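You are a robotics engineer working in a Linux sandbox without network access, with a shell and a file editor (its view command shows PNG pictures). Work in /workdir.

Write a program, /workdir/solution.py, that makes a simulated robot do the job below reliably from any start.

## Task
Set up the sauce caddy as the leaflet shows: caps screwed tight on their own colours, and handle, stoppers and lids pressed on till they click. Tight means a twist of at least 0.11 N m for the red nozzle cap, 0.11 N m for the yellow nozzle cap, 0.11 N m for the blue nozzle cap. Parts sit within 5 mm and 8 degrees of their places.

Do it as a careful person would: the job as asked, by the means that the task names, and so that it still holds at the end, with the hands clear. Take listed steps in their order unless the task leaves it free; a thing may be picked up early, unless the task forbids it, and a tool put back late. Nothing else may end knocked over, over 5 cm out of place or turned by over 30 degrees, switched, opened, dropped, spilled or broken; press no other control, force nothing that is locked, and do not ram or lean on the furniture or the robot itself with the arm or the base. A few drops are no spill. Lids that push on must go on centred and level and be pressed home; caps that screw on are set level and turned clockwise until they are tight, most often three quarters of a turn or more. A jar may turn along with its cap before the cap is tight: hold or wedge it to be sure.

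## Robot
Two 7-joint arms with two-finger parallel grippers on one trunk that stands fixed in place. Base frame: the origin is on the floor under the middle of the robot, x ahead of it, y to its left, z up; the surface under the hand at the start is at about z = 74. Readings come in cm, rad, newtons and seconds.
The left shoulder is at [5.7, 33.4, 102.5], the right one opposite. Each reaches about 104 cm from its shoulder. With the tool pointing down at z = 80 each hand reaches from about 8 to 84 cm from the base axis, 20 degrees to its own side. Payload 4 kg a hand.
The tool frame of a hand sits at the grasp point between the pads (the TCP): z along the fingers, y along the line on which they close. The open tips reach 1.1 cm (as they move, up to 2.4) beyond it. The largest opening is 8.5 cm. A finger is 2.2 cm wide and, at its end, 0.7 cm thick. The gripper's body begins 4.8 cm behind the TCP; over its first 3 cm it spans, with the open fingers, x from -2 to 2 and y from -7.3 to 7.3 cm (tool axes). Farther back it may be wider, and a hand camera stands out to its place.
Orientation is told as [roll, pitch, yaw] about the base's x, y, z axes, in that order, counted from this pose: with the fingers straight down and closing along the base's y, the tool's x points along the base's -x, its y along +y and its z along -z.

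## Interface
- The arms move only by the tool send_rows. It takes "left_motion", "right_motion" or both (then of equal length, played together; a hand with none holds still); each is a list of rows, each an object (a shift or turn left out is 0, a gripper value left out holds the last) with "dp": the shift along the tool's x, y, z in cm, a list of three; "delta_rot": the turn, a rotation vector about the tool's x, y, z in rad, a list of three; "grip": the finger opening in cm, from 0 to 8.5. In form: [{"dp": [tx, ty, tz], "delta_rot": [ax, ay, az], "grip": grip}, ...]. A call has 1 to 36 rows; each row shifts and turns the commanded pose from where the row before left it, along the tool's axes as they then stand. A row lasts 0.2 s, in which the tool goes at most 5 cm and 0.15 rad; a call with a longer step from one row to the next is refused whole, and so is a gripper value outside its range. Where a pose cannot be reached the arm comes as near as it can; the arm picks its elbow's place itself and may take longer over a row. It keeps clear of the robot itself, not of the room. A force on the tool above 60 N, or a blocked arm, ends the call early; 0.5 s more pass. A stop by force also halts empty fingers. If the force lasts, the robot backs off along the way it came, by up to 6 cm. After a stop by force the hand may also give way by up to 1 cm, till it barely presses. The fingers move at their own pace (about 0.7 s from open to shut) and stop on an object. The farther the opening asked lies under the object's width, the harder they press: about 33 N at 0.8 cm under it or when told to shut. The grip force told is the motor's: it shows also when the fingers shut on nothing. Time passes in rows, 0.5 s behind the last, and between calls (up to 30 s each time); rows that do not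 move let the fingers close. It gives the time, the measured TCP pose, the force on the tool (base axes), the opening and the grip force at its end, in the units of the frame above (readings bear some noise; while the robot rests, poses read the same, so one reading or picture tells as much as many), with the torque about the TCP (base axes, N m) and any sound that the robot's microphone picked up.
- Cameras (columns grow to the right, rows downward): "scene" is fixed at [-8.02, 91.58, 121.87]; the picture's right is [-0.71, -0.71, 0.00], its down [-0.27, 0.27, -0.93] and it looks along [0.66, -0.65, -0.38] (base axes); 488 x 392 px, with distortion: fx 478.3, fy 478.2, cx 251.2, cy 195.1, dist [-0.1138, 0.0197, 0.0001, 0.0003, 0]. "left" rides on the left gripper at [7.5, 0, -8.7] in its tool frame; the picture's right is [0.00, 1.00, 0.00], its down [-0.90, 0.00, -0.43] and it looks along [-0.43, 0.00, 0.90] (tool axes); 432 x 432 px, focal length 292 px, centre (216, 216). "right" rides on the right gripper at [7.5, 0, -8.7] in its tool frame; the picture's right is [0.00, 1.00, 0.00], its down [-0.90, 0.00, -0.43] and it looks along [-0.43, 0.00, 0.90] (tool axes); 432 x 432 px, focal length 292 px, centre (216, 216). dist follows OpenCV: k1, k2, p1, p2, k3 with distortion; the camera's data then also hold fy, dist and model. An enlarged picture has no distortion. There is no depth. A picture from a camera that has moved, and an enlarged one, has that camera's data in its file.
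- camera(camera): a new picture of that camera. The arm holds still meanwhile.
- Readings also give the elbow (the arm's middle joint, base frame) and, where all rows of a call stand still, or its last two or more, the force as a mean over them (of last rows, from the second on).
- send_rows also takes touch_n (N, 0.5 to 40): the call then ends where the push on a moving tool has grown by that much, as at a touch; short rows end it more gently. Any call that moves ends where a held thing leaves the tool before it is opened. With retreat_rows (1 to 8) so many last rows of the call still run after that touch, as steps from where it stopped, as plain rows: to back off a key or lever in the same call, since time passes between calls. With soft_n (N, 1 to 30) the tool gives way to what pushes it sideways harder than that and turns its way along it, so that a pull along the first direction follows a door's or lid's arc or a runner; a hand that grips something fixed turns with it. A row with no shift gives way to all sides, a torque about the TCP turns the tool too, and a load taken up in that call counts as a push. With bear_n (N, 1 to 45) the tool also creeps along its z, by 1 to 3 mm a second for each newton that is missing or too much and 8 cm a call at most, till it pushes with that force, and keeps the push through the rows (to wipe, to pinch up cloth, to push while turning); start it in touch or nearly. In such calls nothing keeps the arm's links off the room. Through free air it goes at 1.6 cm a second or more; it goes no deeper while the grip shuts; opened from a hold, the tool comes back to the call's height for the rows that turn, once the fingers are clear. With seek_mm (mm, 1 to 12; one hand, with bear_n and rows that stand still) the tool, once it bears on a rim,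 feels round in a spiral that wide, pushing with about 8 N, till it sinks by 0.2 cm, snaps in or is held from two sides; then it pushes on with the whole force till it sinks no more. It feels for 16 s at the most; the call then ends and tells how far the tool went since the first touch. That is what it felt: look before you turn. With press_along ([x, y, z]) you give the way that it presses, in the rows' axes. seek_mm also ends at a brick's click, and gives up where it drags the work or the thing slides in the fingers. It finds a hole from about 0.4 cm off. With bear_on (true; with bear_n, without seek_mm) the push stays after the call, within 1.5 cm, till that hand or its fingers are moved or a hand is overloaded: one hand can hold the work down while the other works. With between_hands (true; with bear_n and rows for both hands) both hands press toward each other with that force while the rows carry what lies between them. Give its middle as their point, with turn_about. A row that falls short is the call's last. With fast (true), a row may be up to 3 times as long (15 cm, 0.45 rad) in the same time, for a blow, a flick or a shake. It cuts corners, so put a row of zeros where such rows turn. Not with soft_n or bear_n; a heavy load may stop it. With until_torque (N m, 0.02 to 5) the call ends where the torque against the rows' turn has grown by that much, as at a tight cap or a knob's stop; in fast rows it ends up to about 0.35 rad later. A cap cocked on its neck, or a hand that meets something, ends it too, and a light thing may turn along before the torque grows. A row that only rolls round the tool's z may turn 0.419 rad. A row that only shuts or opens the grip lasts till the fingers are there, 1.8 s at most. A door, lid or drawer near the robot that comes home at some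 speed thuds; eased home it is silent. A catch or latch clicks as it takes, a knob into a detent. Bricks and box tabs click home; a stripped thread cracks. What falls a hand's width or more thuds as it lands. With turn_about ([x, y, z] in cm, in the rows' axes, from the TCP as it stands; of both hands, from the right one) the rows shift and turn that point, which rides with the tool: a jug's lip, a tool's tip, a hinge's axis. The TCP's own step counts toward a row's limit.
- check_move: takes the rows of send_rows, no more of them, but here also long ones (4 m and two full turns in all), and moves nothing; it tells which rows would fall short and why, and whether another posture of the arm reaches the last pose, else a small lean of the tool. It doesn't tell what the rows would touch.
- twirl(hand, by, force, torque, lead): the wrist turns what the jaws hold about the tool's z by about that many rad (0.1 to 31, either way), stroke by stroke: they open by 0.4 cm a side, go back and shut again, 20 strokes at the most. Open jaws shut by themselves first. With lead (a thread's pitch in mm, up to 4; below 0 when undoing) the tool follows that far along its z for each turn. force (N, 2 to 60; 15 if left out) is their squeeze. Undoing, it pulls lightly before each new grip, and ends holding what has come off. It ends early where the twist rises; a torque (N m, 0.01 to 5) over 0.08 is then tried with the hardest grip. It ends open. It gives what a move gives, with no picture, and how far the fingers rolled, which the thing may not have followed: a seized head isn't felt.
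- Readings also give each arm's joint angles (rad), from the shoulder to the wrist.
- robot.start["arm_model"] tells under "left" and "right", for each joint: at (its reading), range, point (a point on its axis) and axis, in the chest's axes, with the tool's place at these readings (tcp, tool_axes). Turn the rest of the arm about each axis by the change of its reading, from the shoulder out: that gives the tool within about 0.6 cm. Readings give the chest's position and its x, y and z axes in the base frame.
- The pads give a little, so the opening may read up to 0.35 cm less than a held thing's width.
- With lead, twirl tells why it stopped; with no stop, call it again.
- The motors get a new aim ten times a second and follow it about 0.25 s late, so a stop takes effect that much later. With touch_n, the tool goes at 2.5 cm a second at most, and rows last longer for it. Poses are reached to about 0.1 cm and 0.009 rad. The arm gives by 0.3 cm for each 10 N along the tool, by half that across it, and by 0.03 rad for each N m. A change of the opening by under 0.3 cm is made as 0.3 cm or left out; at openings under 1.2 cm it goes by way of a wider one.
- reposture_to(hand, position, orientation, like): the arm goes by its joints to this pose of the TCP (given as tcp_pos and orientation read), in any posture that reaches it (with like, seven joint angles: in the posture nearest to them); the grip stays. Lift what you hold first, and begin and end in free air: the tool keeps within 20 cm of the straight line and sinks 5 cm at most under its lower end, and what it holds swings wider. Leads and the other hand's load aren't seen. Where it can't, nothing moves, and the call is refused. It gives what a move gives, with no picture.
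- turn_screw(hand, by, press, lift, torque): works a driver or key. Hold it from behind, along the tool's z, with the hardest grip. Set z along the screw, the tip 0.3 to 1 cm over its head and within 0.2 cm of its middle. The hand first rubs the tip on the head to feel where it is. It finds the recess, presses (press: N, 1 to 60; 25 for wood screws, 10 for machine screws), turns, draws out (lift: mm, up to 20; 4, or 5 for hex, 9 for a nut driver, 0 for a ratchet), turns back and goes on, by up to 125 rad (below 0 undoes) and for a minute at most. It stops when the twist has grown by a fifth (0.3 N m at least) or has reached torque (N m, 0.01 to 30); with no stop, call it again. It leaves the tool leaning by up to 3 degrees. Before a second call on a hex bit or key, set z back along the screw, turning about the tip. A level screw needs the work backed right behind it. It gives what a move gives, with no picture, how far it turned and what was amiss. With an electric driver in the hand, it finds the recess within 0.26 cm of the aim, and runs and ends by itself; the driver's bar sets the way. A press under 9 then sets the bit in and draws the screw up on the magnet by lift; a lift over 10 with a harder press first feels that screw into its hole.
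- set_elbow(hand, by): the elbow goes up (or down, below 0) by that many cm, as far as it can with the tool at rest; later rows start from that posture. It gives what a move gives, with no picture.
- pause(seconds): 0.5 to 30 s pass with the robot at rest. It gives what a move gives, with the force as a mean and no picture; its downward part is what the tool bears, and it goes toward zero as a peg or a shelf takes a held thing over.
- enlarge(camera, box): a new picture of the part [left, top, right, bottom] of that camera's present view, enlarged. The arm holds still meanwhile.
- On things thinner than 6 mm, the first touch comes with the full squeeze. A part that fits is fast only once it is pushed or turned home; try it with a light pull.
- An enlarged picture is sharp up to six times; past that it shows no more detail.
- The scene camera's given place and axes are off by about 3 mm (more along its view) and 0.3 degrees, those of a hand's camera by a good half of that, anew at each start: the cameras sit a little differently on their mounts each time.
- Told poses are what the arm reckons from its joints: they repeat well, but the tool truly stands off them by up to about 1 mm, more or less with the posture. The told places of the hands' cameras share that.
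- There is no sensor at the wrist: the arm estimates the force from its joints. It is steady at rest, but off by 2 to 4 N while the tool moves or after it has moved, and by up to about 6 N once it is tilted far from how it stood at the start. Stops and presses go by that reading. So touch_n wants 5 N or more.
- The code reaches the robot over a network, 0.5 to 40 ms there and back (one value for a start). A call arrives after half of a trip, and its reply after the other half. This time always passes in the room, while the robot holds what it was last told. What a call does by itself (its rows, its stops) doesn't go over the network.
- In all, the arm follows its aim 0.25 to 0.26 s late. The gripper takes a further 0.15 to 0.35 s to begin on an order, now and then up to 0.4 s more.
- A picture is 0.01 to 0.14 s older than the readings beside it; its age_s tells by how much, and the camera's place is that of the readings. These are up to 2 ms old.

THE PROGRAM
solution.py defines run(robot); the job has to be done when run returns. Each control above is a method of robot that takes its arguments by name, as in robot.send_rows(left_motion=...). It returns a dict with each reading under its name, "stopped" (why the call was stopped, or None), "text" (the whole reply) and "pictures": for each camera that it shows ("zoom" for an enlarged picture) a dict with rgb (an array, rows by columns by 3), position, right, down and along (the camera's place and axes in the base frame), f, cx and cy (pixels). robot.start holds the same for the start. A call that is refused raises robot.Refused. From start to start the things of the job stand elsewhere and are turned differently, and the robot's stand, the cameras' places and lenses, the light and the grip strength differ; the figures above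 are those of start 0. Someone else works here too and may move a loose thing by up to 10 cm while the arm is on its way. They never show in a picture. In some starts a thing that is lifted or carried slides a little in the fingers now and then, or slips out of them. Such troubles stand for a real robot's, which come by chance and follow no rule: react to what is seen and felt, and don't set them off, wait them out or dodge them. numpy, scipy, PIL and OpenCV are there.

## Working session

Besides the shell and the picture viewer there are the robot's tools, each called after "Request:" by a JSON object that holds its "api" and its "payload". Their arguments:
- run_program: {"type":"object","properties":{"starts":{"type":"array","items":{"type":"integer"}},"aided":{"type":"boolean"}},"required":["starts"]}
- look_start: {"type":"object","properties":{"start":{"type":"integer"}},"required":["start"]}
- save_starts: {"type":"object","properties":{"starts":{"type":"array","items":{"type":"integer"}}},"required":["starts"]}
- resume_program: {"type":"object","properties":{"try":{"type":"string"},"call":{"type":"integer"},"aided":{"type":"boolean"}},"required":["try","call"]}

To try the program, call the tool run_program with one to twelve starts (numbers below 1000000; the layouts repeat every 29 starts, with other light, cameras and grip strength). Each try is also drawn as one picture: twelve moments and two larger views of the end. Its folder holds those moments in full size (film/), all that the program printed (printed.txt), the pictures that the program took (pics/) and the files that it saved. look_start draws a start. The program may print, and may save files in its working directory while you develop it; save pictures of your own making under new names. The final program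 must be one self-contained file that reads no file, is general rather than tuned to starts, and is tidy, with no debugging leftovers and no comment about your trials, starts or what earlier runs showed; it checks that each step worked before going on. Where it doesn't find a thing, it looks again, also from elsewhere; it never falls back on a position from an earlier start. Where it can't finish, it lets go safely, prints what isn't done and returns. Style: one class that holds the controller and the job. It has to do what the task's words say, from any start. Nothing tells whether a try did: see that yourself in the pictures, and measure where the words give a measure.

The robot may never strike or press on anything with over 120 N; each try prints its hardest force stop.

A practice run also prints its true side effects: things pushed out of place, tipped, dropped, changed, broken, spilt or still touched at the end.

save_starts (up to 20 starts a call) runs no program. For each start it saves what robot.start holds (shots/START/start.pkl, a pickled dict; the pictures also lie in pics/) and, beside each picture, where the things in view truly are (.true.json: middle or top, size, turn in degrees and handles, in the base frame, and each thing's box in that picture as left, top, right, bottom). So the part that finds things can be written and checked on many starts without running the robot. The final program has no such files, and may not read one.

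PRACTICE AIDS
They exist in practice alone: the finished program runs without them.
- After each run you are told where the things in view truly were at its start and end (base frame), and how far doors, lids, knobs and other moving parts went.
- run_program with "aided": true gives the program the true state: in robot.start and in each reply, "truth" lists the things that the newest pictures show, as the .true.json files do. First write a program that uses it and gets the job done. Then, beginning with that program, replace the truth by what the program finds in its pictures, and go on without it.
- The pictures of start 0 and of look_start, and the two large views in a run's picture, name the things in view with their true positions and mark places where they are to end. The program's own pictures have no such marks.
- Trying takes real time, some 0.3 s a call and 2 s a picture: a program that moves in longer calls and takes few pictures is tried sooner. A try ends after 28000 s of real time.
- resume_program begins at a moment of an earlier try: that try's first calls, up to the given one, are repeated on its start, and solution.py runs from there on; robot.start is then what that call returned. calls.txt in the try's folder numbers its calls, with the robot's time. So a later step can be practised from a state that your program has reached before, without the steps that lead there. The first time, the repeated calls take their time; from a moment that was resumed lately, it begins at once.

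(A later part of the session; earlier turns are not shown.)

```bash
cd /workdir/dev; cat see.py
```

```text
    # ------------------------------------------------------------ seeing

    def view_of(self, hand, picture):
        u, _, vt = np.linalg.svd(np.c_[picture["right"], picture["down"], picture["along"]])
        told = pose(picture["position"], u @ vt)
        return Record(hand=hand, told=told, T=told @ nudged(np.eye(4), self.mount_error[hand]), f=picture["f"],
                      centre=np.array([picture["cx"], picture["cy"]]) - 0.5, size=picture["rgb"].shape[1::-1],
                      hands=[(gripper(round(self.opening(hand), 1)), told @ inverse(MOUNT)), self.solid_of(OTHER[hand])],
                      image=(picture["rgb"] / self.white).astype(np.float32))

    def look(self, hand):
        picture = self.robot.camera(camera=hand)["pictures"][hand]
        self.white = white_of(picture["rgb"])
        return self.view_of(hand, picture)

    def clearest(self, item, T, views, count):
        """The views that show the most of the item, were it at T."""
        points, others = apply(T, item.skin[::len(item.skin) // 40 + 1]), self.others(*self.stack(item))
        shares = [in_sight(view, points, others).mean() for view in views]
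        worth = [share * view.f / norm(view.T[:3, 3] - T[:3, 3]) for share, view in zip(shares, views)]
        return [views[i] for i in np.argsort(worth)[::-1][:count] if shares[i] > 0.25]

    def edges(self, item, T, views, reach):
        """The edges that the views show of the item and of what is fixed on it, were it at T."""
        pieces = [(item.shape, T)] + [(each.shape, T @ inverse(item.T) @ each.T) for each in self.stack(item)[1:]]
        others = self.others(*self.stack(item))
        return [find_edges(view, *pieces[i], reach, others + pieces[:i] + pieces[i + 1:])
                for view in views for i in range(1 if item is self.tray else len(pieces))]

    def fit(self, item, T, views, doubt, reaches, frame=None):
        """Moves the pose T till the item's outline lies on the pictures' edges.

        The doubt holds the likely error of T along and about the frame's axes.
        """
        frame = pose(apply(T, item.shape.middle)) if frame is None else frame
        local, change, stiffness = inverse(frame) @ T, np.zeros(6), np.asarray(doubt, float) ** -2
        for reach in reaches:
            matrix, pull = np.diag(stiffness), -stiffness * change
            for edges in self.edges(item, T, views, reach):
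                slope = slopes(edges, frame)
                matrix, pull = matrix + slope.T * edges.weight @ slope, pull + slope.T * edges.weight @ edges.shift
            change = change + np.linalg.solve(matrix, pull)
            T = frame @ nudged(np.eye(4), change) @ local
        return T

    def match(self, item, T, views):
        """The share of the item's visible outline that the pictures confirm at T; nan if too little is in sight."""
        found = self.edges(item, T, views, 0.2)
        say = sum(edges.say.sum() for edges in found)
        return sum(edges.say @ edges.confirmed for edges in found) / say if say > 6 else np.nan

    def calibrate(self, views):
        """Adjusts the cameras' mounts together with the poses of the things found."""
        items = self.known(self.leaflet)
        near = [self.clearest(item, item.T, views, 8) for item in items]
        for reach in (0.4, 0.3, 0.2, 0.2):
            stiffness = np.concatenate([(0.2, 0.2, 0.2, 0.005, 0.005, 0.005)] * 2
                                       + [rest_doubt(item.T, 1) for item in items]) ** -2
            matrix, pull = np.diag(stiffness), np.zeros(len(stiffness))
            pull[:12] = -stiffness[:12] * np.concatenate(list(self.mount_error.values()))
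            for i, item in enumerate(items):
                for view in near[i]:
                    edges = find_edges(view, item.shape, item.T, reach, self.others(item))
                    slope = np.c_[-slopes(edges, view.T), slopes(edges, pose(middle_of(item)))]
                    at = np.r_[np.arange(6) + 6 * list(SIDE).index(view.hand), np.arange(6) + 6 * i + 12]
                    matrix[np.ix_(at, at)] += slope.T * edges.weight @ slope
                    pull[at] += slope.T * edges.weight @ edges.shift
            changes = np.linalg.solve(matrix, pull).reshape(-1, 6)
            for hand, change in zip(SIDE, changes):
                self.mount_error[hand] = self.mount_error[hand] + change
            for view in views:
                view.T = view.told @ nudged(np.eye(4), self.mount_error[view.hand])
            for item, change in zip(items, changes[2:]):
                frame = pose(middle_of(item))
                item.T = self.settled(item, nudged(frame, change) @ inverse(frame) @ item.T)

    # ------------------------------------------------------------ finding

    def beyond_board(self, point):
        return -10 if self.board.T is None else (np.abs(apply(inverse(self.board.T), point)[:2]) - BOARD_SIZE).max()

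    def over_table(self, points):
        local = np.zeros(points.shape) if self.board.T is None else apply(inverse(self.board.T), points)
        return ((local[..., :2] > WORK_AREA[0]) & (local[..., :2] < WORK_AREA[1])).all(-1)

    def settled(self, item, T):
        """The pose near T in which the item would be at rest on the board or the table."""
        shape, axes, middle = item.shape, T[:3, :3], apply(T, item.shape.middle)
        sides = [Z, -Z, unit(axes[2] * (1, 1, 0))] if is_round(item) else [Z, X, -X]
        levelling = min((swing(axes @ side, Z) for side in sides), key=norm)
        beyond = self.beyond_board(middle)
        leaning = norm(levelling) > (0.12 if -1 < beyond < shape.bound and axes[2, 2] > 0.8 else 0.3)
        if not leaning:
            axes = turn(levelling) @ axes
        if is_round(item):
            axes = turn(Z * np.arctan2(axes[1, 2], axes[0, 2])) @ turn(Y * tilt_of(axes))
        return resting(shape, axes, *middle[:2], TABLE if beyond > (-1 if leaning else 0.4) else BOARD)

    def evidence(self, item, view):
        """Which pixels look like the item, and which ones no other thing accounts for."""
        colours, image = set(item.shape.colours) - {"white"}, view.image
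        if "steel" in colours:
            grey = cv2.GaussianBlur(image.mean(2), None, 1)
            like = ramp(np.hypot(*np.gradient(grey)), 0.008, 0.03) * likeness(image, "steel")
        else:
            like = np.max([likeness(image, colour) for colour in colours], axis=0)
        alike = [(other.shape, other.T) for other in self.known(*self.stack(item)) if other is self.leaflet
                 or {"steel", "black", "brown"} & colours or colours & set(other.shape.colours)]
        free = cv2.resize(self.over_table(table_seen(view)).astype(np.float32), view.size)
        for shape, T in alike + view.hands:
            for piece in shape.pieces:
                corners = apply(T, piece)
                corners = corners[(corners - view.T[:3, 3]) @ view.T[:3, 2] > 1]
                if len(corners) > 2:
                    cv2.fillConvexPoly(free, cv2.convexHull(project(view, corners).astype(np.int32)), 0)
        free = cv2.erode(free, np.ones((5, 5)))
        size = 0.2 * np.median(np.ptp(item.shape.corners, axis=0)) * view.f / (view.T[2, 3] - BOARD)
        return cv2.GaussianBlur(like.astype(np.float32) * free, None, size) * free, free

    def likely_spots(self, views, maps, height, count):
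        """The points at this height where the views agree best that there is something."""
        grid = np.stack(np.meshgrid(np.arange(10, 105, 0.5), np.arange(-80, 85, 0.5), height), -1)[:, :, 0]
        total, seen = np.zeros((2, *grid.shape[:2]))
        for view, (like, free) in zip(views, maps):
            at = project(view, grid).astype(np.float32)
            total += cv2.remap(like, at, None, cv2.INTER_LINEAR)
            seen += cv2.remap(free, at, None, cv2.INTER_LINEAR)
        score = total / (seen + 0.7) * self.over_table(grid)
        peaks = (score == cv2.dilate(score, np.ones((9, 9)))) & (score > max(0.2 * score.max(), 0.02))
        return grid[peaks][np.argsort(-score[peaks])[:count]]

    def edge_lean(self, item, spot):
        """How the item would stand, were it at this spot and half on the board's edge; nothing if it is not near."""
        if not is_round(item) or item.shape.bound < 2 or not -1 < self.beyond_board(spot) < item.shape.bound:
            return []
        outward = unit(np.array([self.beyond_board(spot + way) - self.beyond_board(spot - way) for way in (X, Y, Z)]))
        return [turn(0.29 * np.cross(Z, outward))]

    def attitudes(self, item):
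        """The ways in which the item may rest, in groups, the usual one first."""
        facing = np.eye(3) if self.board.T is None else self.board.T[:3, :3]
        yield [facing @ turn(Z * yaw) for yaw in ([0] if is_round(item) else np.linspace(-0.45, 0.45, 9))]
        if item.holds:
            yield [turn(Z * yaw) @ turn(Y * np.pi / 2) for yaw in np.arange(20) * np.pi / 10]
            yield [turn(Y * np.pi)] if is_round(item) else [turn(Z * yaw) for yaw in np.arange(20) * np.pi / 20]

    def right_way_round(self, item, T, views):
        """The pose of a stopper, turned over if the dark hole shows at the end that should be shut."""
        ends, darkness = apply(T, [(0, 0, 0), 2 * item.shape.middle]), [0.0, 0.0]
        flank = apply(T, item.shape.middle)
        for view, (i, end) in product(views, enumerate(ends)):
            eye = view.T[:3, 3]
            points = np.array([end + 0.15 * Z, flank + 0.8 * unit(np.cross(np.cross(T[:3, 2], eye - flank), T[:3, 2]))])
            facing = unit(end - flank) @ unit(eye - end)
            if facing > 0.2 and in_sight(view, points, self.others(item)).all():
                face, side = sample(view.image, project(view, points)[None]).max(2)[0]
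                darkness[i] += facing * (0.6 - min(face / max(side, 0.01), 1.2))
        frame = pose(flank, T[:3, :3])
        return T if darkness[0] >= darkness[1] else frame @ pose(axes=turn(Y * np.pi)) @ inverse(frame) @ T

    def seek(self, item, views, least=0.55):
        """Searches the views for the item, wherever and however it lies. Returns its pose or None."""
        shape, others, found = item.shape, self.others(*self.stack(item)), [(least, None)]
        maps, grain = [self.evidence(item, view) for view in views], max(shape.bound / 5, 1)
        shifts = box(*[np.arange(-2, 2.1, 0.4) * grain] * 2, (0,))
        for rank, group in enumerate(self.attitudes(item)):
            guesses, height = [], apply(resting(shape, group[0], 0, 0, BOARD - 0.3), shape.middle)[2]
            for spot in self.likely_spots(views, maps, height, 10 if is_dull(item) else 5):
                near = self.clearest(item, resting(shape, group[0], *spot[:2], BOARD), views, 4)
                for axes in group + self.edge_lean(item, spot) * (rank == 0) if len(near) > 1 else []:
                    T = self.settled(item, resting(shape, axes, *spot[:2], BOARD))
                    totals, counts = zip(*(rough_match(view, shape, T, shifts, others) for view in near))
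                    scores = sum(totals) / (sum(counts) + 15)
                    guesses.append((scores.max(), nudged(T, np.r_[shifts[scores.argmax()], 0, 0, 0]), near))
            for _, T, near in sorted(guesses, key=lambda guess: -guess[0])[:4]:
                T = self.fit(item, T, near, (1, 1, 0.3, 0.1, 0.1, 0.2), (0.8 * grain, 0.6 * grain, 0.5, 0.3))
                near = self.clearest(item, T, views, 6)
                for reaches in ((0.4, 0.3), (0.2, 0.2)):
                    T = self.settled(item, T)
                    T = self.fit(item, T, near, rest_doubt(T, 1), reaches)
                T = self.settled(item, T)
                if all(distance(other, place, apply(T, item.skin)).min() > -0.5 for other, place in others):
                    found.append((np.nan_to_num(self.match(item, T, near)) - 0.04 * rank, T))
            quality, T = max(found, key=lambda pair: pair[0])
            if quality > 0.6 + 0.45 / shape.bound:
                break
        item.quality = quality
        if T is not None and shape.bound < 2:
            T = self.settled(item, self.right_way_round(item, T, views))
        return T

    def find_board(self, views):
        T = raised(self.tray.T, TABLE - self.tray.T[2, 3])
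        self.board.T = self.fit(self.board, T, views, (3, 3, 0.002, 0.0001, 0.0001, 0.05), (3, 2.5, 2, 1.5, 1, 0.6, 0.4))

    def find_leaflet(self, views):
        """Finds the leaflet behind the board by its drawing of the caddy from above."""
        drawing, found = thing("drawing", slab(0.1, 10.1, 7, "teal")), []
        for x, y, yaw in product((17, 21, 25), np.arange(-30, 11, 4), (-0.12, 0.12)):
            T = self.board.T @ pose((x, y, 1.45), turn(Z * yaw) @ turn(Y * np.pi / 6))
            near = self.clearest(drawing, T, views, 4)
            T = self.fit(drawing, T, near, (3, 3, 0.05, 0.002, 0.002, 0.15), (3, 3, 2, 1.5, 1, 0.6, 0.4))
            found.append((np.nan_to_num(self.match(drawing, T, near)), T))
        self.leaflet.quality, T = max(found, key=lambda pair: pair[0])
        self.leaflet.T = T @ pose((0.1, 10.5, -0.9))

    def find_parts(self, views, least):
        """Seeks the parts that are missing, the large ones first."""
        for part in sorted(self.parts, key=lambda part: (is_dull(part), -part.shape.bound)):
            if part.T is None:
                part.T = self.seek(part, views, least)

    def view_over(self, hand, spot, bearing, height=105):
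        """A view from above the spot, looking about that way."""
        self.use(hand)
        poses = [within_reach(hand, downward((*spot[:2], height), bearing + change))
                 for change in (0, 0.3, -0.3, 0.6, -0.6, 0.9, -0.9)]
        self.travel(hand, min(poses, key=lambda T: max(strain(hand, T), 1)), None if self.held[hand] else 8.5)
        return self.look(hand)

    def overview(self, views, scatter):
        """Adds views of the whole board from many sides, starting where the tray is likely to be seen."""
        for hand, side in SIDE.items():
            for x, y, bearing in STATIONS + scatter * self.random.uniform(-1, 1, STATIONS.shape) * (5, 6, 0.5):
                middle = next(T for T in (self.board.T, self.tray.T, upright((55, 0, TABLE))) if T is not None)
                heading = np.arctan2(middle[1, 0], middle[0, 0])
                views.append(self.view_over(hand, apply(middle, (x, side * y, 0)), heading + side * bearing))
                if self.tray.T is None:
                    self.tray.T = self.seek(self.tray, views, 0.4)

    def survey(self):
        """Finds everything, looking again from elsewhere while something is missing."""
        views = [self.look(hand) for hand in SIDE]
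        for scatter in (0, 1, 1.5):
            self.overview(views, scatter)
            self.tray.T = self.seek(self.tray, views, 0.4)
            if self.tray.T is None:
                continue
            self.calibrate(views)
            self.find_board(views)
            self.find_leaflet(views)
            for least in (0.55, 0.48):
                self.find_parts(views, least)
                self.calibrate(views)
            self.find_board(views)
            if all(part.T is not None for part in self.parts):
                break
        if self.tray.T is None:
            raise RuntimeError("the tray is nowhere to be seen")
        self.fixtures = [(STAND, self.leaflet.T), (NEIGHBOURS, self.board.T)]
        self.fixtures += [(CLIPS[part.shape is HANDLE], part.T) for part in self.known(self.leaflet, self.tray)
                          if not is_round(part) and tilt_of(part.T) < 0.1]

    def best_fit(self, item, T, views, doubts, frame=None):
        """A fit close to T, or one farther off if that is clearly better, with its match."""
        close, far = (self.fit(item, T, views, doubt, reaches, frame) for doubt, reaches in zip(
            doubts, ((0.5, 0.35, 0.25, 0.2), (1.8, 1.4, 1, 0.7, 0.5, 0.3, 0.2))))
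        fits = [(np.nan_to_num(self.match(item, fit, views), nan=0.5), fit) for fit in (close, far)]
        return fits[int(fits[1][0] > max(fits[0][0] + 0.15, 0.55))]

    def refit(self, item, *views):
        """Corrects the pose of a thing, and of what it is fixed to, from close views. Tells whether it is there."""
        item = self.root(item)
        for hand, load in self.held.items():
            if load and load.part is item:
                self.refit_load(hand, *views)
                return True
        quality, T = self.best_fit(item, item.T, views, [rest_doubt(item.T, slack) for slack in (0.4, 2)])
        if quality > 0.4:
            self.update(item, T)
        return quality > 0.4

    def refit_load(self, hand, *views):
        """Corrects the pose of the part in the hand, which may have slid."""
        load, tcp = self.held[hand], self.tcp(hand)
        quality, T = self.best_fit(load.part, tcp @ load.grasped, views, [(0.15, 0.04, 0.06, 0.005, 0.02, 0.005),
                                                                          (0.8, 0.1, 0.8, 0.02, 0.25, 0.02)], tcp)
        if quality > 0.4:
            load.local = inverse(tcp) @ T
            self.update(load.part, T)

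    def look_round(self, item):
        """Views of the item's last known place from three sides."""
        busy = [hand for hand in SIDE if self.held[hand]]
        hand = busy[0] if busy else "left" if item.T[1, 3] > 0 else "right"
        return [self.view_over(hand, middle_of(item) - turn(Z * bearing) @ X * 4, bearing, 105 + 5 * len(busy))
                for bearing in SIDE[hand] * np.array([0.4, 1.6, 2.8])]

    def identify(self, item, views):
        """Notes where the views show the item: loose somewhere or on its seat. Tells whether they show it."""
        T = self.seek(item, views, 0.65 if item.mounted else 0.55)
        if item.base is not None and item.base.T is not None:
            seat = item.T if item.mounted else item.base.T @ item.seat
            if T is None or tilt_of(T) < 0.1 and norm(T[:3, 3] - seat[:3, 3]) < 1.2:
                near = self.fit(item, seat, views, (0.2, 0.2, 0.2, 0.01, 0.01, 0.01), (0.4, 0.3, 0.2))
                if T is not None or self.match(item, near, views) > (0.4 if item.mounted else 0.65):
                    self.update(item, seat)
                    item.mounted = True
                    return True
        if T is not None:
            self.update(item, T)
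            item.mounted = item.fast = False
        return T is not None

    def relocate(self, item, widely=False):
        """Finds a thing again that may not be where it was, first round that place and then all over the board."""
        views = [] if item.T is None else self.look_round(item)
        for scatter in (None, 0, 1)[widely or not views:]:
            if scatter is not None:
                if any(self.held.values()):
                    break
                self.overview(views, scatter)
            near = self.clearest(self.tray, self.tray.T, views, 6)
            found = near and self.refit(self.tray, *near) and self.match(self.tray, self.tray.T, near) > 0.6
            found = found or self.identify(self.tray, views)
            if found if item is self.tray else self.identify(item, views):
                return
        raise RuntimeError(f"the {item.name} is nowhere to be seen")
```

```bash
cd /workdir/dev; cat plan.py
```

```text
    # ------------------------------------------------------------ planning

    def hidden_share(self, tool, opening, points, others):
        """The share of the points that the hand's camera would not see from this pose."""
        view = Record(T=tool @ MOUNT, f=292, centre=216, size=432, hands=[(gripper(round(min(opening, 8.5), 1)), tool)])
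        return 1 - in_sight(view, points, others).mean()

    def crowding(self, balls, T, obstacles):
        gaps = self.gaps(balls, T, obstacles)
        return np.inf if gaps.min() < 0.1 else 3 * (np.maximum(1 - gaps[2:], 0) ** 2).sum()

    def cheapest(self, options, extra, limit):
        """The best of the options (cost, tool) once its extra cost is added, if it stays under the limit."""
        best = limit, None
        for cost, tool in sorted(options, key=lambda option: option[0]):
            if cost < best[0]:
                best = min(best, (cost + extra(tool), tool), key=lambda option: option[0])
        return best if best[1] is not None else (np.inf, None)

    def pose_cost(self, hand, tool, rise):
        """What the pose costs in strain and tilt, where the hand must be able to rise from it."""
        cost = strain(hand, tool)
        if cost < np.inf:
            cost = max(cost, strain(hand, raised(tool, rise)))
            cost += 8 * sum(side == hand and norm(offset(T, tool) / (12, 12, 12, 0.5, 0.5, 0.5)) < 1 for side, T in self.barred)
        return cost + 2 * np.arccos(np.clip(-tool[2, 2], -1, 1)) ** 2 + self.whim * self.random.random()

    def spare(self, part):
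        """How much wider than the part the fingers open round it."""
        return 0.8 if part.mounted or distance(self.tray.shape, self.tray.T, [middle_of(part)])[0] < 2 else 1.7

    def best_pick(self, hand, part, T, tools, opening, limit=np.inf, giver=()):
        """The cost and the pose of the best of the tool's poses at which to take or press the part at T."""
        carried, options = self.stack(part), []
        balls, points = self.body(opening), apply(T, part.skin[::len(part.skin) // 40 + 1])
        obstacles = [*self.obstacles(*carried), *giver]
        for tool in tools:
            lean = offset(within_reach(hand, raised(tool, 2.5)), tool) * (0, 0, 0, 1, 1, 1)
            lean *= not is_round(part) and opening > 0
            tips = backed(tool, -tip_reach(0))
            shallow = tips[2, 3] > points[:, 2].max() - 0.9
            if norm(lean) < (0.25 if shallow else 0.06) and tool[2, 2] < 0.05:
                tool = backed(nudged(tips, lean), tip_reach(0))
                options.append((self.pose_cost(hand, tool, 1) + 60 * lean @ lean, tool))

        def extra(tool):
            cost = self.crowding(balls, tool, obstacles)
            if cost < np.inf:
                ready = self.standoff(hand, tool)
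                cost += self.crowding(balls, ready, obstacles)
                cost += 2 * self.hidden_share(ready, opening, points, self.others(*carried)) ** 2
            return cost

        return self.cheapest(options, extra, limit)

    def standoff(self, hand, tool):
        return within_reach(hand, backed(tool, STANDOFF))

    def best_place(self, hand, part, goal, local, width, limit=np.inf):
        """The cost and the tool's pose for putting the part, held in the local pose, at the goal."""
        carried, rise = self.stack(part), rise_from(part, goal)
        obstacles = self.obstacles(*carried)
        balls, loaded = self.body(width + 0.8), self.body(width, part, local)
        tools = [goal @ spin @ inverse(local) for spin in spins(is_round(part))]

        def extra(tool):
            cost = self.crowding(balls, tool, obstacles)
            if cost < np.inf:
                hover, ready = raised(tool, rise), self.ready_above(hand, tool, loaded, rise, obstacles)
                cost += np.inf if ready is None else 4 * norm(offset(ready, tool)[3:]) ** 2
                cost += self.crowding(balls, self.standoff(hand, tool), obstacles)
                cost += 2 * self.hidden_share(hover, width, apply(hover @ local, top_of(part)), self.others(*carried)) ** 2
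                if is_seat(goal):
                    others = self.others(part.base, *carried) + [(part.shape, hover @ local)]
                    cost += 2 * self.hidden_share(hover, width, apply(part.base.T, top_of(part.base)), others) ** 2
            return cost

        return self.cheapest([(self.pose_cost(hand, tool, rise), tool) for tool in tools], extra, limit)

    def ready_above(self, hand, tool, balls, rise, obstacles):
        """The lowest pose over the tool's pose at which the hand and its load have good room all round."""
        for height in np.arange(rise + 1.3, 20, 1.5):
            ready = within_reach(hand, raised(tool, height))
            room = self.gaps(balls, ready, obstacles).min()
            if not 0 < room < 1:
                return ready if room > 0 else None
        return None

    def moves(self, part, source, hands, limit, giver=()):
        """The ways of taking the part at the source, as long as they cost less than limit()."""
        holds = part.holds
        for cap in self.stack(part)[1:2]:
            holds = [(width, low + norm(cap.T[:3, 3] - part.T[:3, 3]), bite) for width, low, bite in cap.holds] + SIDE_HOLDS
        for way, hand in product(grasps(part, holds), hands):
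            cost = way.cost + 0.1 * self.parked[hand] + (way.lever * np.sin(tilt_of(source)) / 2.2) ** 2
            if cost + 2 * (tilt_of(source) - abs(way.tilt)) ** 2 < limit():
                tools = [source @ spin @ way.tool for spin in spins(is_round(part))]
                opening = way.width + self.spare(part)
                taking, tool = self.best_pick(hand, part, source, tools, opening, limit() - cost, giver)
                if tool is not None:
                    yield Record(hand=hand, width=way.width, tilt=way.tilt, tool=tool, local=inverse(way.tool),
                                 cost=cost + taking)

    def best_move(self, part, source, stops=(), limit=25.0, hands=SIDE, giver=()):
        """The cheapest way of taking the part, in one grasp, from the source to its seat or to a stop; or None.

        Each stop is a pose with the cost of getting on from there.
        """
        best, goals = None, [(part.base.T @ part.seat, 0), *stops]
        for move in self.moves(part, source, hands, lambda: limit, giver):
            for goal, onward in goals:
                if move.cost + onward + 2 * (tilt_of(goal) - abs(move.tilt)) ** 2 < limit:
                    cost, _ = self.best_place(move.hand, part, goal, move.local, move.width, limit - move.cost - onward)
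                    if move.cost + cost + onward < limit:
                        limit = move.cost + cost + onward
                        best = Record(**{**vars(move), "goal": goal, "cost": limit})
        return best

    def best_handover(self, part, limit):
        """The cheapest way of taking the part from the side for the other hand to seat it, or None."""
        sideways = [move for move in self.moves(part, part.T, SIDE, lambda: limit) if -1.9 < move.tilt < -1]
        for move in sorted(sideways, key=lambda move: move.cost):
            offered = meeting(move.hand, move.tilt)
            if strain(move.hand, offered) < np.inf:
                giver = [(gripper(round(move.width, 1)).whole, offered)]
                onward = self.best_move(part, offered @ move.local, (), limit - move.cost, [OTHER[move.hand]], giver)
                if onward:
                    return Record(**{**vars(move), "goal": None, "cost": move.cost + onward.cost})
        return None

    def best_press(self, part):
        """The hand and the pose in which its shut tips touch the middle of the part's top."""
        best, top = Record(cost=np.inf), part.T @ pose(Z * part.shape.corners[:, 2].max())
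        for tilt, hand in product(TILTS[:7], SIDE):
            tool = pose(axes=turn(Y * tilt) * (-1, 1, -1)) @ pose((1.1 * np.sign(tilt), 0, -tip_reach(0)))
            cost, tool = self.best_pick(hand, part, part.T, [top @ spin @ tool for spin in spins()], 0, best.cost)
            if cost + 0.5 * self.parked[hand] + abs(tilt) < best.cost:
                best = Record(hand=hand, tool=tool, cost=cost + 0.5 * self.parked[hand] + abs(tilt))
        if best.cost == np.inf:
            raise RuntimeError(f"no hand reaches the top of the {part.name}")
        return best

    def best_stroke(self, cap):
        """The hand, the first pose and the angle of the best clockwise stroke on a cap in the caddy."""
        best, hold, obstacles = Record(cost=np.inf), cap.holds[0], self.obstacles(cap, cap.base)
        for tilt, hand in product(TILTS[:7], SIDE):
            if 2 * tilt ** 2 < best.cost:
                balls, tools = self.body(hold[0] + 0.8), [cap.T @ spin @ grasp(cap, hold, tilt) for spin in spins()]
                costs = [self.pose_cost(hand, tool, 1) for tool in tools]
                costs = [cost if cost > best.cost else cost + self.crowding(balls, tool, obstacles)
                         for cost, tool in zip(costs, tools)]
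                for first, count in product(range(len(tools)), (3, 5, 7, 10)):
                    cost = max(costs[first - i] for i in range(count + 1)) + 6 / count + 0.5 * self.parked[hand]
                    if cost < best.cost:
                        best = Record(hand=hand, tool=tools[first], arc=count * 2 * np.pi / len(tools), cost=cost)
        if best.cost == np.inf:
            raise RuntimeError(f"there is no room to turn the {cap.name}")
        return best

    def free_spots(self, part):
        """Upright poses on the board with room round them, the handiest first."""
        spots = apply(self.board.T, box(np.arange(-12, 6, 2), np.arange(-36, 37, 3), (BOARD - TABLE,)))
        others = self.obstacles(*self.stack(part))
        room = np.min([distance(shape, T, spots + Z * z) for shape, T in others for z in (0.5, 6)], axis=0)
        worth = np.minimum(room, 9) - 0.15 * np.abs(spots[:, 1] - self.tray.T[1, 3] / 2) - 0.1 * np.abs(spots[:, 0] - 52)
        chosen = []
        for i in np.argsort(-worth):
            if room[i] > part.shape.corners[:, :2].max() + 2 and all(norm(spots[i] - other) > 7 for other in chosen):
                chosen.append(spots[i])
        return [pose(spot, self.board.T[:3, :3]) for spot in chosen]

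    def next_move(self, part):
        """The move that seats the part, or one that readies it for that: by a handover or by way of free spots."""
        best, stops = self.best_move(part, part.T, limit=9), []
        if tilt_of(part.T) > 1 and part.shape.bound > 3 and is_round(part):
            best = self.best_handover(part, best.cost - STOP_COST if best else 12) or best
        spots = self.free_spots(part)
        lying = [resting(part.shape, turn(X * side * np.pi / 2), *spot[:2, 3], BOARD) for spot in spots[:3] for side in (1, -1)]
        for layer in (spots[:4], lying if tilt_of(part.T) > 1 else []):
            limit = best.cost if best else 25
            if limit > 2 + STOP_COST:
                moves = [self.best_move(part, spot, stops, min(limit - STOP_COST, 12)) for spot in layer]
                stops += [(spot, move.cost + STOP_COST) for spot, move in zip(layer, moves) if move]
                best = self.best_move(part, part.T, stops, limit) or best
        if best is None:
            raise RuntimeError(f"no grasp takes the {part.name} to its place")
        return best
```

```bash
cd /workdir/dev; cat job.py
```

```text
    # ------------------------------------------------------------ handling

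    def reach_for(self, part, move, opening, short=0.0):
        """Brings the hand to the part, checking on the way. Returns the pose, or None if the part was elsewhere."""
        hand, planned = move.hand, part.T
        self.use(hand)
        self.travel(hand, self.standoff(hand, move.tool), opening)
        view = self.look(hand)
        doubtful = [other for other in self.parts if other.T is not None and not other.mounted and other is not part
                    and not any(self.held.values()) and self.match(other, other.T, [view]) < 0.35]
        for each in [part, *doubtful]:
            if not self.refit(each, view):
                self.relocate(each)
                return None
        tool = spun_like(part, part.T, planned) @ inverse(planned) @ move.tool
        if self.glide(hand, backed(tool, STANDOFF - 2), backed(tool, short), pace=1, touch_n=10):
            raise RuntimeError(f"the fingers met something at the {part.name}")
        self.align(hand, backed(tool, short))
        return tool

    def close_on(self, hand, part, width):
        self.grip(hand, 0)
        if not width - 0.45 < self.opening(hand) < width + 0.5:
            self.grip(hand, width + self.spare(part))
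            raise RuntimeError(f"the fingers missed the {part.name}")
        local = squeezed(part, inverse(self.tcp(hand)) @ part.T)
        return Record(part=part, width=width, source=part.T, grasped=local, local=local)

    def pick(self, part, move):
        """Lifts the part or takes it from the other hand. Tells whether it was where the move was planned for."""
        hand, giver = move.hand, OTHER[move.hand]
        tool = self.reach_for(part, move, move.width + self.spare(part))
        if tool is None:
            return False
        load = self.close_on(hand, part, move.width)
        if self.held[giver]:
            self.hand_over(giver, load)
            self.glide(giver, backed(self.tcp(giver), 10), pace=2)
            self.park(giver)
        else:
            self.held[hand], mounted, part.mounted = load, part.mounted, False
            lifted = raised(tool, max(rise_from(part, part.T), 2.5))
            if self.glide(hand, lifted, pace=1, touch_n=14) or self.tcp(hand)[2, 3] < lifted[2, 3] - 1:
                self.glide(hand, tool, pace=0.5, touch_n=8)
                self.held[hand], part.mounted = None, mounted
                self.update(part, load.source)
                self.grip(hand, move.width + 0.8)
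                raise RuntimeError(f"the {part.name} is stuck")
        return True

    def hand_over(self, giver, load):
        """Leaves the load to the other hand, which has closed on it."""
        given, self.held[giver] = self.held[giver], None
        self.held[OTHER[giver]], load.source = load, given.source
        self.grip(giver, given.width + 2.5)

    def take_over(self, hand, part):
        """Has this hand take the part that the other one holds out, and seat it."""
        move = self.best_move(part, part.T, hands=[hand], giver=[self.solid_of(OTHER[hand])])
        if move is None:
            raise RuntimeError(f"the {hand} hand cannot take the {part.name} over")
        self.pick(part, move)
        self.place(hand)

    def place(self, hand, goal=None):
        """Puts the part in the hand at the goal or, with none, on its seat, and lets go of it."""
        load = self.held[hand]
        part, seating = load.part, goal is None
        for _ in range(3):
            goal = part.base.T @ part.seat if seating else goal
            rise, (_, tool) = rise_from(part, goal), self.best_place(hand, part, goal, load.local, load.width)
            if tool is None:
                raise RuntimeError(f"the {part.name} cannot be put down as it is held")
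            balls = self.body(load.width, part, load.local)
            self.travel(hand, self.ready_above(hand, tool, balls, rise, self.obstacles(*self.stack(part))))
            view, before = self.look(hand), load.local
            self.refit_load(hand, view)
            if seating and not self.refit(part.base, view):
                self.relocate(self.tray)
            elif norm(offset(load.local, before)[3:]) < 0.1:
                break
        else:
            raise RuntimeError(f"the {part.name} and its place do not keep still")
        self.lower(hand, tool, None if seating else goal)
        self.release(hand, seating)

    def lower(self, hand, planned, spot):
        """Lowers the part in the hand, by sight and by touch, on to the spot or, with none, its seat."""
        load = self.held[hand]
        part = load.part

        def aim():
            goal = part.base.T @ part.seat if spot is None else spot
            return spun_like(part, goal, planned @ load.local) @ inverse(load.local), rise_from(part, goal)

        tool, rise = aim()
        path = [raised(tool, self.tcp(hand)[2, 3] - tool[2, 3]), raised(tool, rise)]
        for attempt in range(4):
            self.glide(hand, *path, pace=1, touch_n=8)
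            if spot is None:
                view = self.look(hand)
                self.refit_load(hand, view)
                self.refit(part.base, view)
            tool, rise = aim()
            self.align(hand, raised(tool, rise))
            self.glide(hand, raised(tool, -0.8), pace=0.5, touch_n=7)
            if self.tcp(hand)[2, 3] > tool[2, 3] + 0.45 and attempt:
                self.bear(hand, 10, seek_mm=4)
                self.bear(hand, 2)
            if self.tcp(hand)[2, 3] < tool[2, 3] + 0.45:
                return
            path = [raised(self.tcp(hand), tool[2, 3] + rise - self.tcp(hand)[2, 3])]
        raise RuntimeError(f"the {part.name} does not go into its place")

    def bear(self, hand, force, **options):
        self.send(hand, [{}] * 5, bear_n=force, press_along=(-self.tcp(hand)[2, :3]).tolist(), **options)

    def release(self, hand, seating):
        """Opens the hand, draws it back and checks that the part stays as it was put."""
        load, self.held[hand] = self.held[hand], None
        part, T = load.part, load.part.T
        seat = spun_like(part, part.base.T @ part.seat, T)
        self.update(part, pose((*T[:2, 3], seat[2, 3]), seat[:3, :3]) if seating else self.settled(part, T))
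        self.grip(hand, load.width + 0.8)
        self.glide(hand, self.standoff(hand, self.tcp(hand)), pace=1.5)
        view = self.look(hand)
        if seating:
            self.refit(part.base, view)
            seat = spun_like(part, part.base.T @ part.seat, T)
        stayed = self.refit(part, view) and not (seating and norm(part.T[:2, 3] - seat[:2, 3]) > 0.7)
        if seating and (part.base is not self.tray or not is_round(part) or not stayed):
            self.update(part, seat)
        part.mounted = seating
        if not stayed:
            self.relocate(part)

    def bring(self, part):
        """Seats the part, by way of a free spot if it has to be stood up or handed on."""
        for _ in range(5):
            if part.mounted:
                break
            move, snaps = self.next_move(part), self.snaps
            if not self.pick(part, move):
                continue
            if move.goal is None:
                self.travel(move.hand, meeting(move.hand, move.tilt))
                self.refit_load(move.hand, self.look(move.hand))
                self.take_over(OTHER[move.hand], part)
            else:
                self.place(move.hand, None if is_seat(move.goal) else move.goal)
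            part.fast = part.mounted and self.snaps > snaps
        if not part.mounted:
            raise RuntimeError(f"the {part.name} could not be brought to its place")

    def press(self, part):
        """Presses the part with shut fingers, harder and harder, till it clicks."""
        move = self.best_press(part)
        hand, snaps = move.hand, self.snaps
        tool = self.reach_for(part, move, 0, short=0.6)
        if tool is None:
            raise RuntimeError(f"the {part.name} has left its place")
        self.glide(hand, backed(tool, 0.1), raised(tool, -0.8), pace=0.5, touch_n=6)
        for force in (18, 30, 45):
            if self.snaps == snaps:
                self.bear(hand, force)
        if self.snaps == snaps:
            self.glide(hand, raised(self.tcp(hand), -0.6), pace=0.2)
        self.bear(hand, 2)
        self.glide(hand, raised(self.tcp(hand), 4), pace=1.5)
        part.fast = self.snaps > snaps
        if not part.fast:
            raise RuntimeError(f"the {part.name} did not click")

    def start_thread(self, cap):
        """Turns the cap, in short strokes, far enough for the bottle to hang by it."""
        move = self.best_stroke(cap)
        hand, opening = move.hand, cap.holds[0][0] + 0.8
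        tool = self.reach_for(cap, move, opening)
        if tool is None:
            raise RuntimeError(f"the {cap.name} has left its place")
        for _ in range(int(np.ceil(3.4 / move.arc))):
            self.close_on(hand, cap, cap.holds[0][0])
            axis, start = pose(cap.T[:3, 3]), self.tcp(hand)
            turned = [axis @ upright((0, 0, 0), -arc) @ inverse(axis) @ start
                      for arc in np.linspace(0, move.arc, int(move.arc / 0.145) + 2)]
            stroke, back = steps([start, *(raised(T, -0.7) for T in turned), turned[-1]], 0.8, 0.148), turned[::-1]
            if self.send(hand, rows(stroke) + [{}, {"grip": opening}] + rows(back) + [{}]):
                raise RuntimeError(f"the hand met something while turning the {cap.name}")
            sunk = LEAD * move.arc / (2 * np.pi)
            tool, cap.T = raised(tool, -sunk), raised(cap.T, -sunk)
            self.align(hand, tool)
        self.glide(hand, self.standoff(hand, tool), pace=2)

    def check_hanging(self, hand, cap):
        """Makes sure that the bottle has come up with the cap that the hand has lifted."""
        load, bottle, view = self.held[hand], cap.base, self.look(hand)
        found = [find_edges(view, bottle.shape, T, 0.3, self.others(bottle)) for T in (bottle.T, load.source)]
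        hanging, standing = (edges.say @ edges.confirmed / (edges.say.sum() + 2) for edges in found)
        if standing > hanging + 0.2:
            local = inverse(self.tcp(hand)) @ cap.T
            bottle.T, bottle.mounted, cap.mounted = load.source, True, False
            self.held[hand] = Record(part=cap, width=load.width, source=bottle.T @ cap.seat, grasped=local, local=local)
            raise RuntimeError(f"the {cap.name} has not caught its thread")

    def tighten(self, hand, cap):
        """Has the other hand take the bottle by its body while this one turns the cap tight."""
        helper, load, bottle = OTHER[hand], self.held[hand], cap.base
        side = grasp(bottle, SIDE_HOLDS[0], -np.pi / 2)
        station = meeting(helper) @ inverse(side)
        poses = [station @ spin @ inverse(load.local) for spin in spins()]
        self.travel(hand, min(poses, key=lambda T: strain(hand, T) + 0.1 * norm(offset(T, self.tcp(hand))[3:])))
        self.refit_load(hand, self.look(hand))
        self.reach_for(bottle, Record(hand=helper, tool=spun_like(bottle, bottle.T, station) @ side), 8.5)
        self.hand_over(hand, self.close_on(helper, bottle, SIDE_HOLDS[0][0]))
        level = grasp(cap, cap.holds[0], 0)
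        self.glide(hand, spun_like(cap, cap.T, self.tcp(hand) @ inverse(level)) @ level, pace=1)
        for _ in range(3):
            self.call("twirl", hand=hand, by=9, force=15, torque=0.25, lead=10 * LEAD)
            cap.fast = self.twist_test(hand) > TIGHT
            if cap.fast:
                break
        cap.T = bottle.T @ pose(Z * CAP_HOME)
        self.glide(hand, backed(self.tcp(hand), STANDOFF), pace=2)

    def twist_test(self, hand):
        """The twist that the other hand bears when this one turns the cap a little further."""
        holder = f"{OTHER[hand]}_torque"
        self.grip(hand, 3.5)
        rest, twist = self.call("pause", seconds=1)[holder][2], 0
        for _ in range(6):
            self.send(hand, [{"delta_rot": [0, 0, 0.04]}, {}])
            twist = rest - self.call("pause", seconds=0.5)[holder][2]
            if twist > TIGHT:
                break
        self.grip(hand, 5.8)
        return twist

    def screw(self, cap):
        bottle = cap.base
        self.start_thread(cap)
        move = self.best_move(bottle, bottle.T)
        if move is None or not self.pick(bottle, move):
            raise RuntimeError(f"the {bottle.name} cannot be lifted by its cap")
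        self.check_hanging(move.hand, cap)
        self.tighten(move.hand, cap)
        self.take_over(move.hand, bottle)
        if not cap.fast:
            raise RuntimeError(f"the {cap.name} does not get tight")

    # ------------------------------------------------------------ the job

    def install(self, part, setbacks):
        """Brings the part to its seat and fastens it. After a setback it first sees where things are."""
        for each in (part.base, part):
            if each is part or each is not self.tray and not each.mounted:
                if setbacks or each.T is None:
                    self.relocate(each, setbacks > 1)
                self.bring(each)
        if not is_done(part):
            getattr(self, part.fastening)(part)

    def put_down(self, hand, last_resort):
        """Gets rid of the part in the hand: back where it came from, on a free spot or by way of the other hand."""
        load = self.held[hand]
        part, spots = load.part, self.free_spots(load.part)[:4]
        lying = [resting(part.shape, turn(Y * np.pi / 2), *spot[:2, 3], BOARD) for spot in spots]
        lying += [T @ pose(axes=turn(X * k * np.pi / 4)) for T in lying for k in range(1, 8)]
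        for goal in [load.source, *spots] + [self.settled(part, T) for T in lying] * last_resort:
            if self.best_place(hand, part, goal, load.local, load.width)[1] is not None:
                return self.place(hand, None if is_seat(goal) else goal)
        self.take_over(OTHER[hand], part)

    def recover(self, last_resort=False):
        """Draws the empty hands clear and puts down what a hand holds."""
        for hand in SIDE:
            if not self.held[hand] and not self.parked[hand] and self.tcp(hand)[2, 3] < 100:
                self.grip(hand, self.opening(hand) + 0.6)
                self.glide(hand, backed(self.tcp(hand), 6), pace=1.5)
        for hand in SIDE:
            if self.held[hand]:
                self.use(hand)
                self.put_down(hand, last_resort)

    def attempt(self, action, *arguments):
        """Tells whether the action went through."""
        try:
            action(*arguments)
            return True
        except (RuntimeError, self.robot.Refused) as trouble:
            print(f"Setback: {trouble}.")
            return False

    def persist(self, part):
        for count in range(5):
            self.whim = 0.5 * count
            if self.attempt(self.install, part, count):
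                return
            if not any(self.attempt(self.recover, last_resort) for last_resort in (False, False, True)):
                raise RuntimeError("the hands cannot be freed")

    def inspect(self):
        """Looks the caddy over for parts that have come off again."""
        views = self.look_round(self.tray)
        self.refit(self.tray, *views)
        for part in self.parts:
            if is_done(part) and self.match(part, part.T, views) < 0.4:
                self.identify(part, views)

    def assemble(self):
        self.survey()
        for _ in range(2):
            for part in self.parts:
                if not is_done(part) and (part.base is self.tray or is_done(part.base)):
                    self.persist(part)
            self.attempt(self.inspect)
            if all(map(is_done, self.parts)):
                break

    def withdraw(self, hand):
        """Sets down what the hand still holds, by touch alone, and takes the hand away."""
        if self.held[hand]:
            spot = self.free_spots(self.held[hand].part)[0]
            self.travel(hand, pose((*spot[:2, 3], 100), self.tcp(hand)[:3, :3]))
            self.glide(hand, raised(self.tcp(hand), -25), pace=1, touch_n=8)
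            self.held[hand] = None
            self.grip(hand, self.opening(hand) + 1.5)
        self.park(hand)

    def run(self):
        self.attempt(self.assemble)
        for hand in SIDE:
            self.attempt(self.withdraw, hand)
        undone = [part.name for part in self.parts if not is_done(part)]
        print(f"Not done: {', '.join(undone)}." if undone else "The caddy is set up.")


def run(robot):
    SauceCaddy(robot).run()
```

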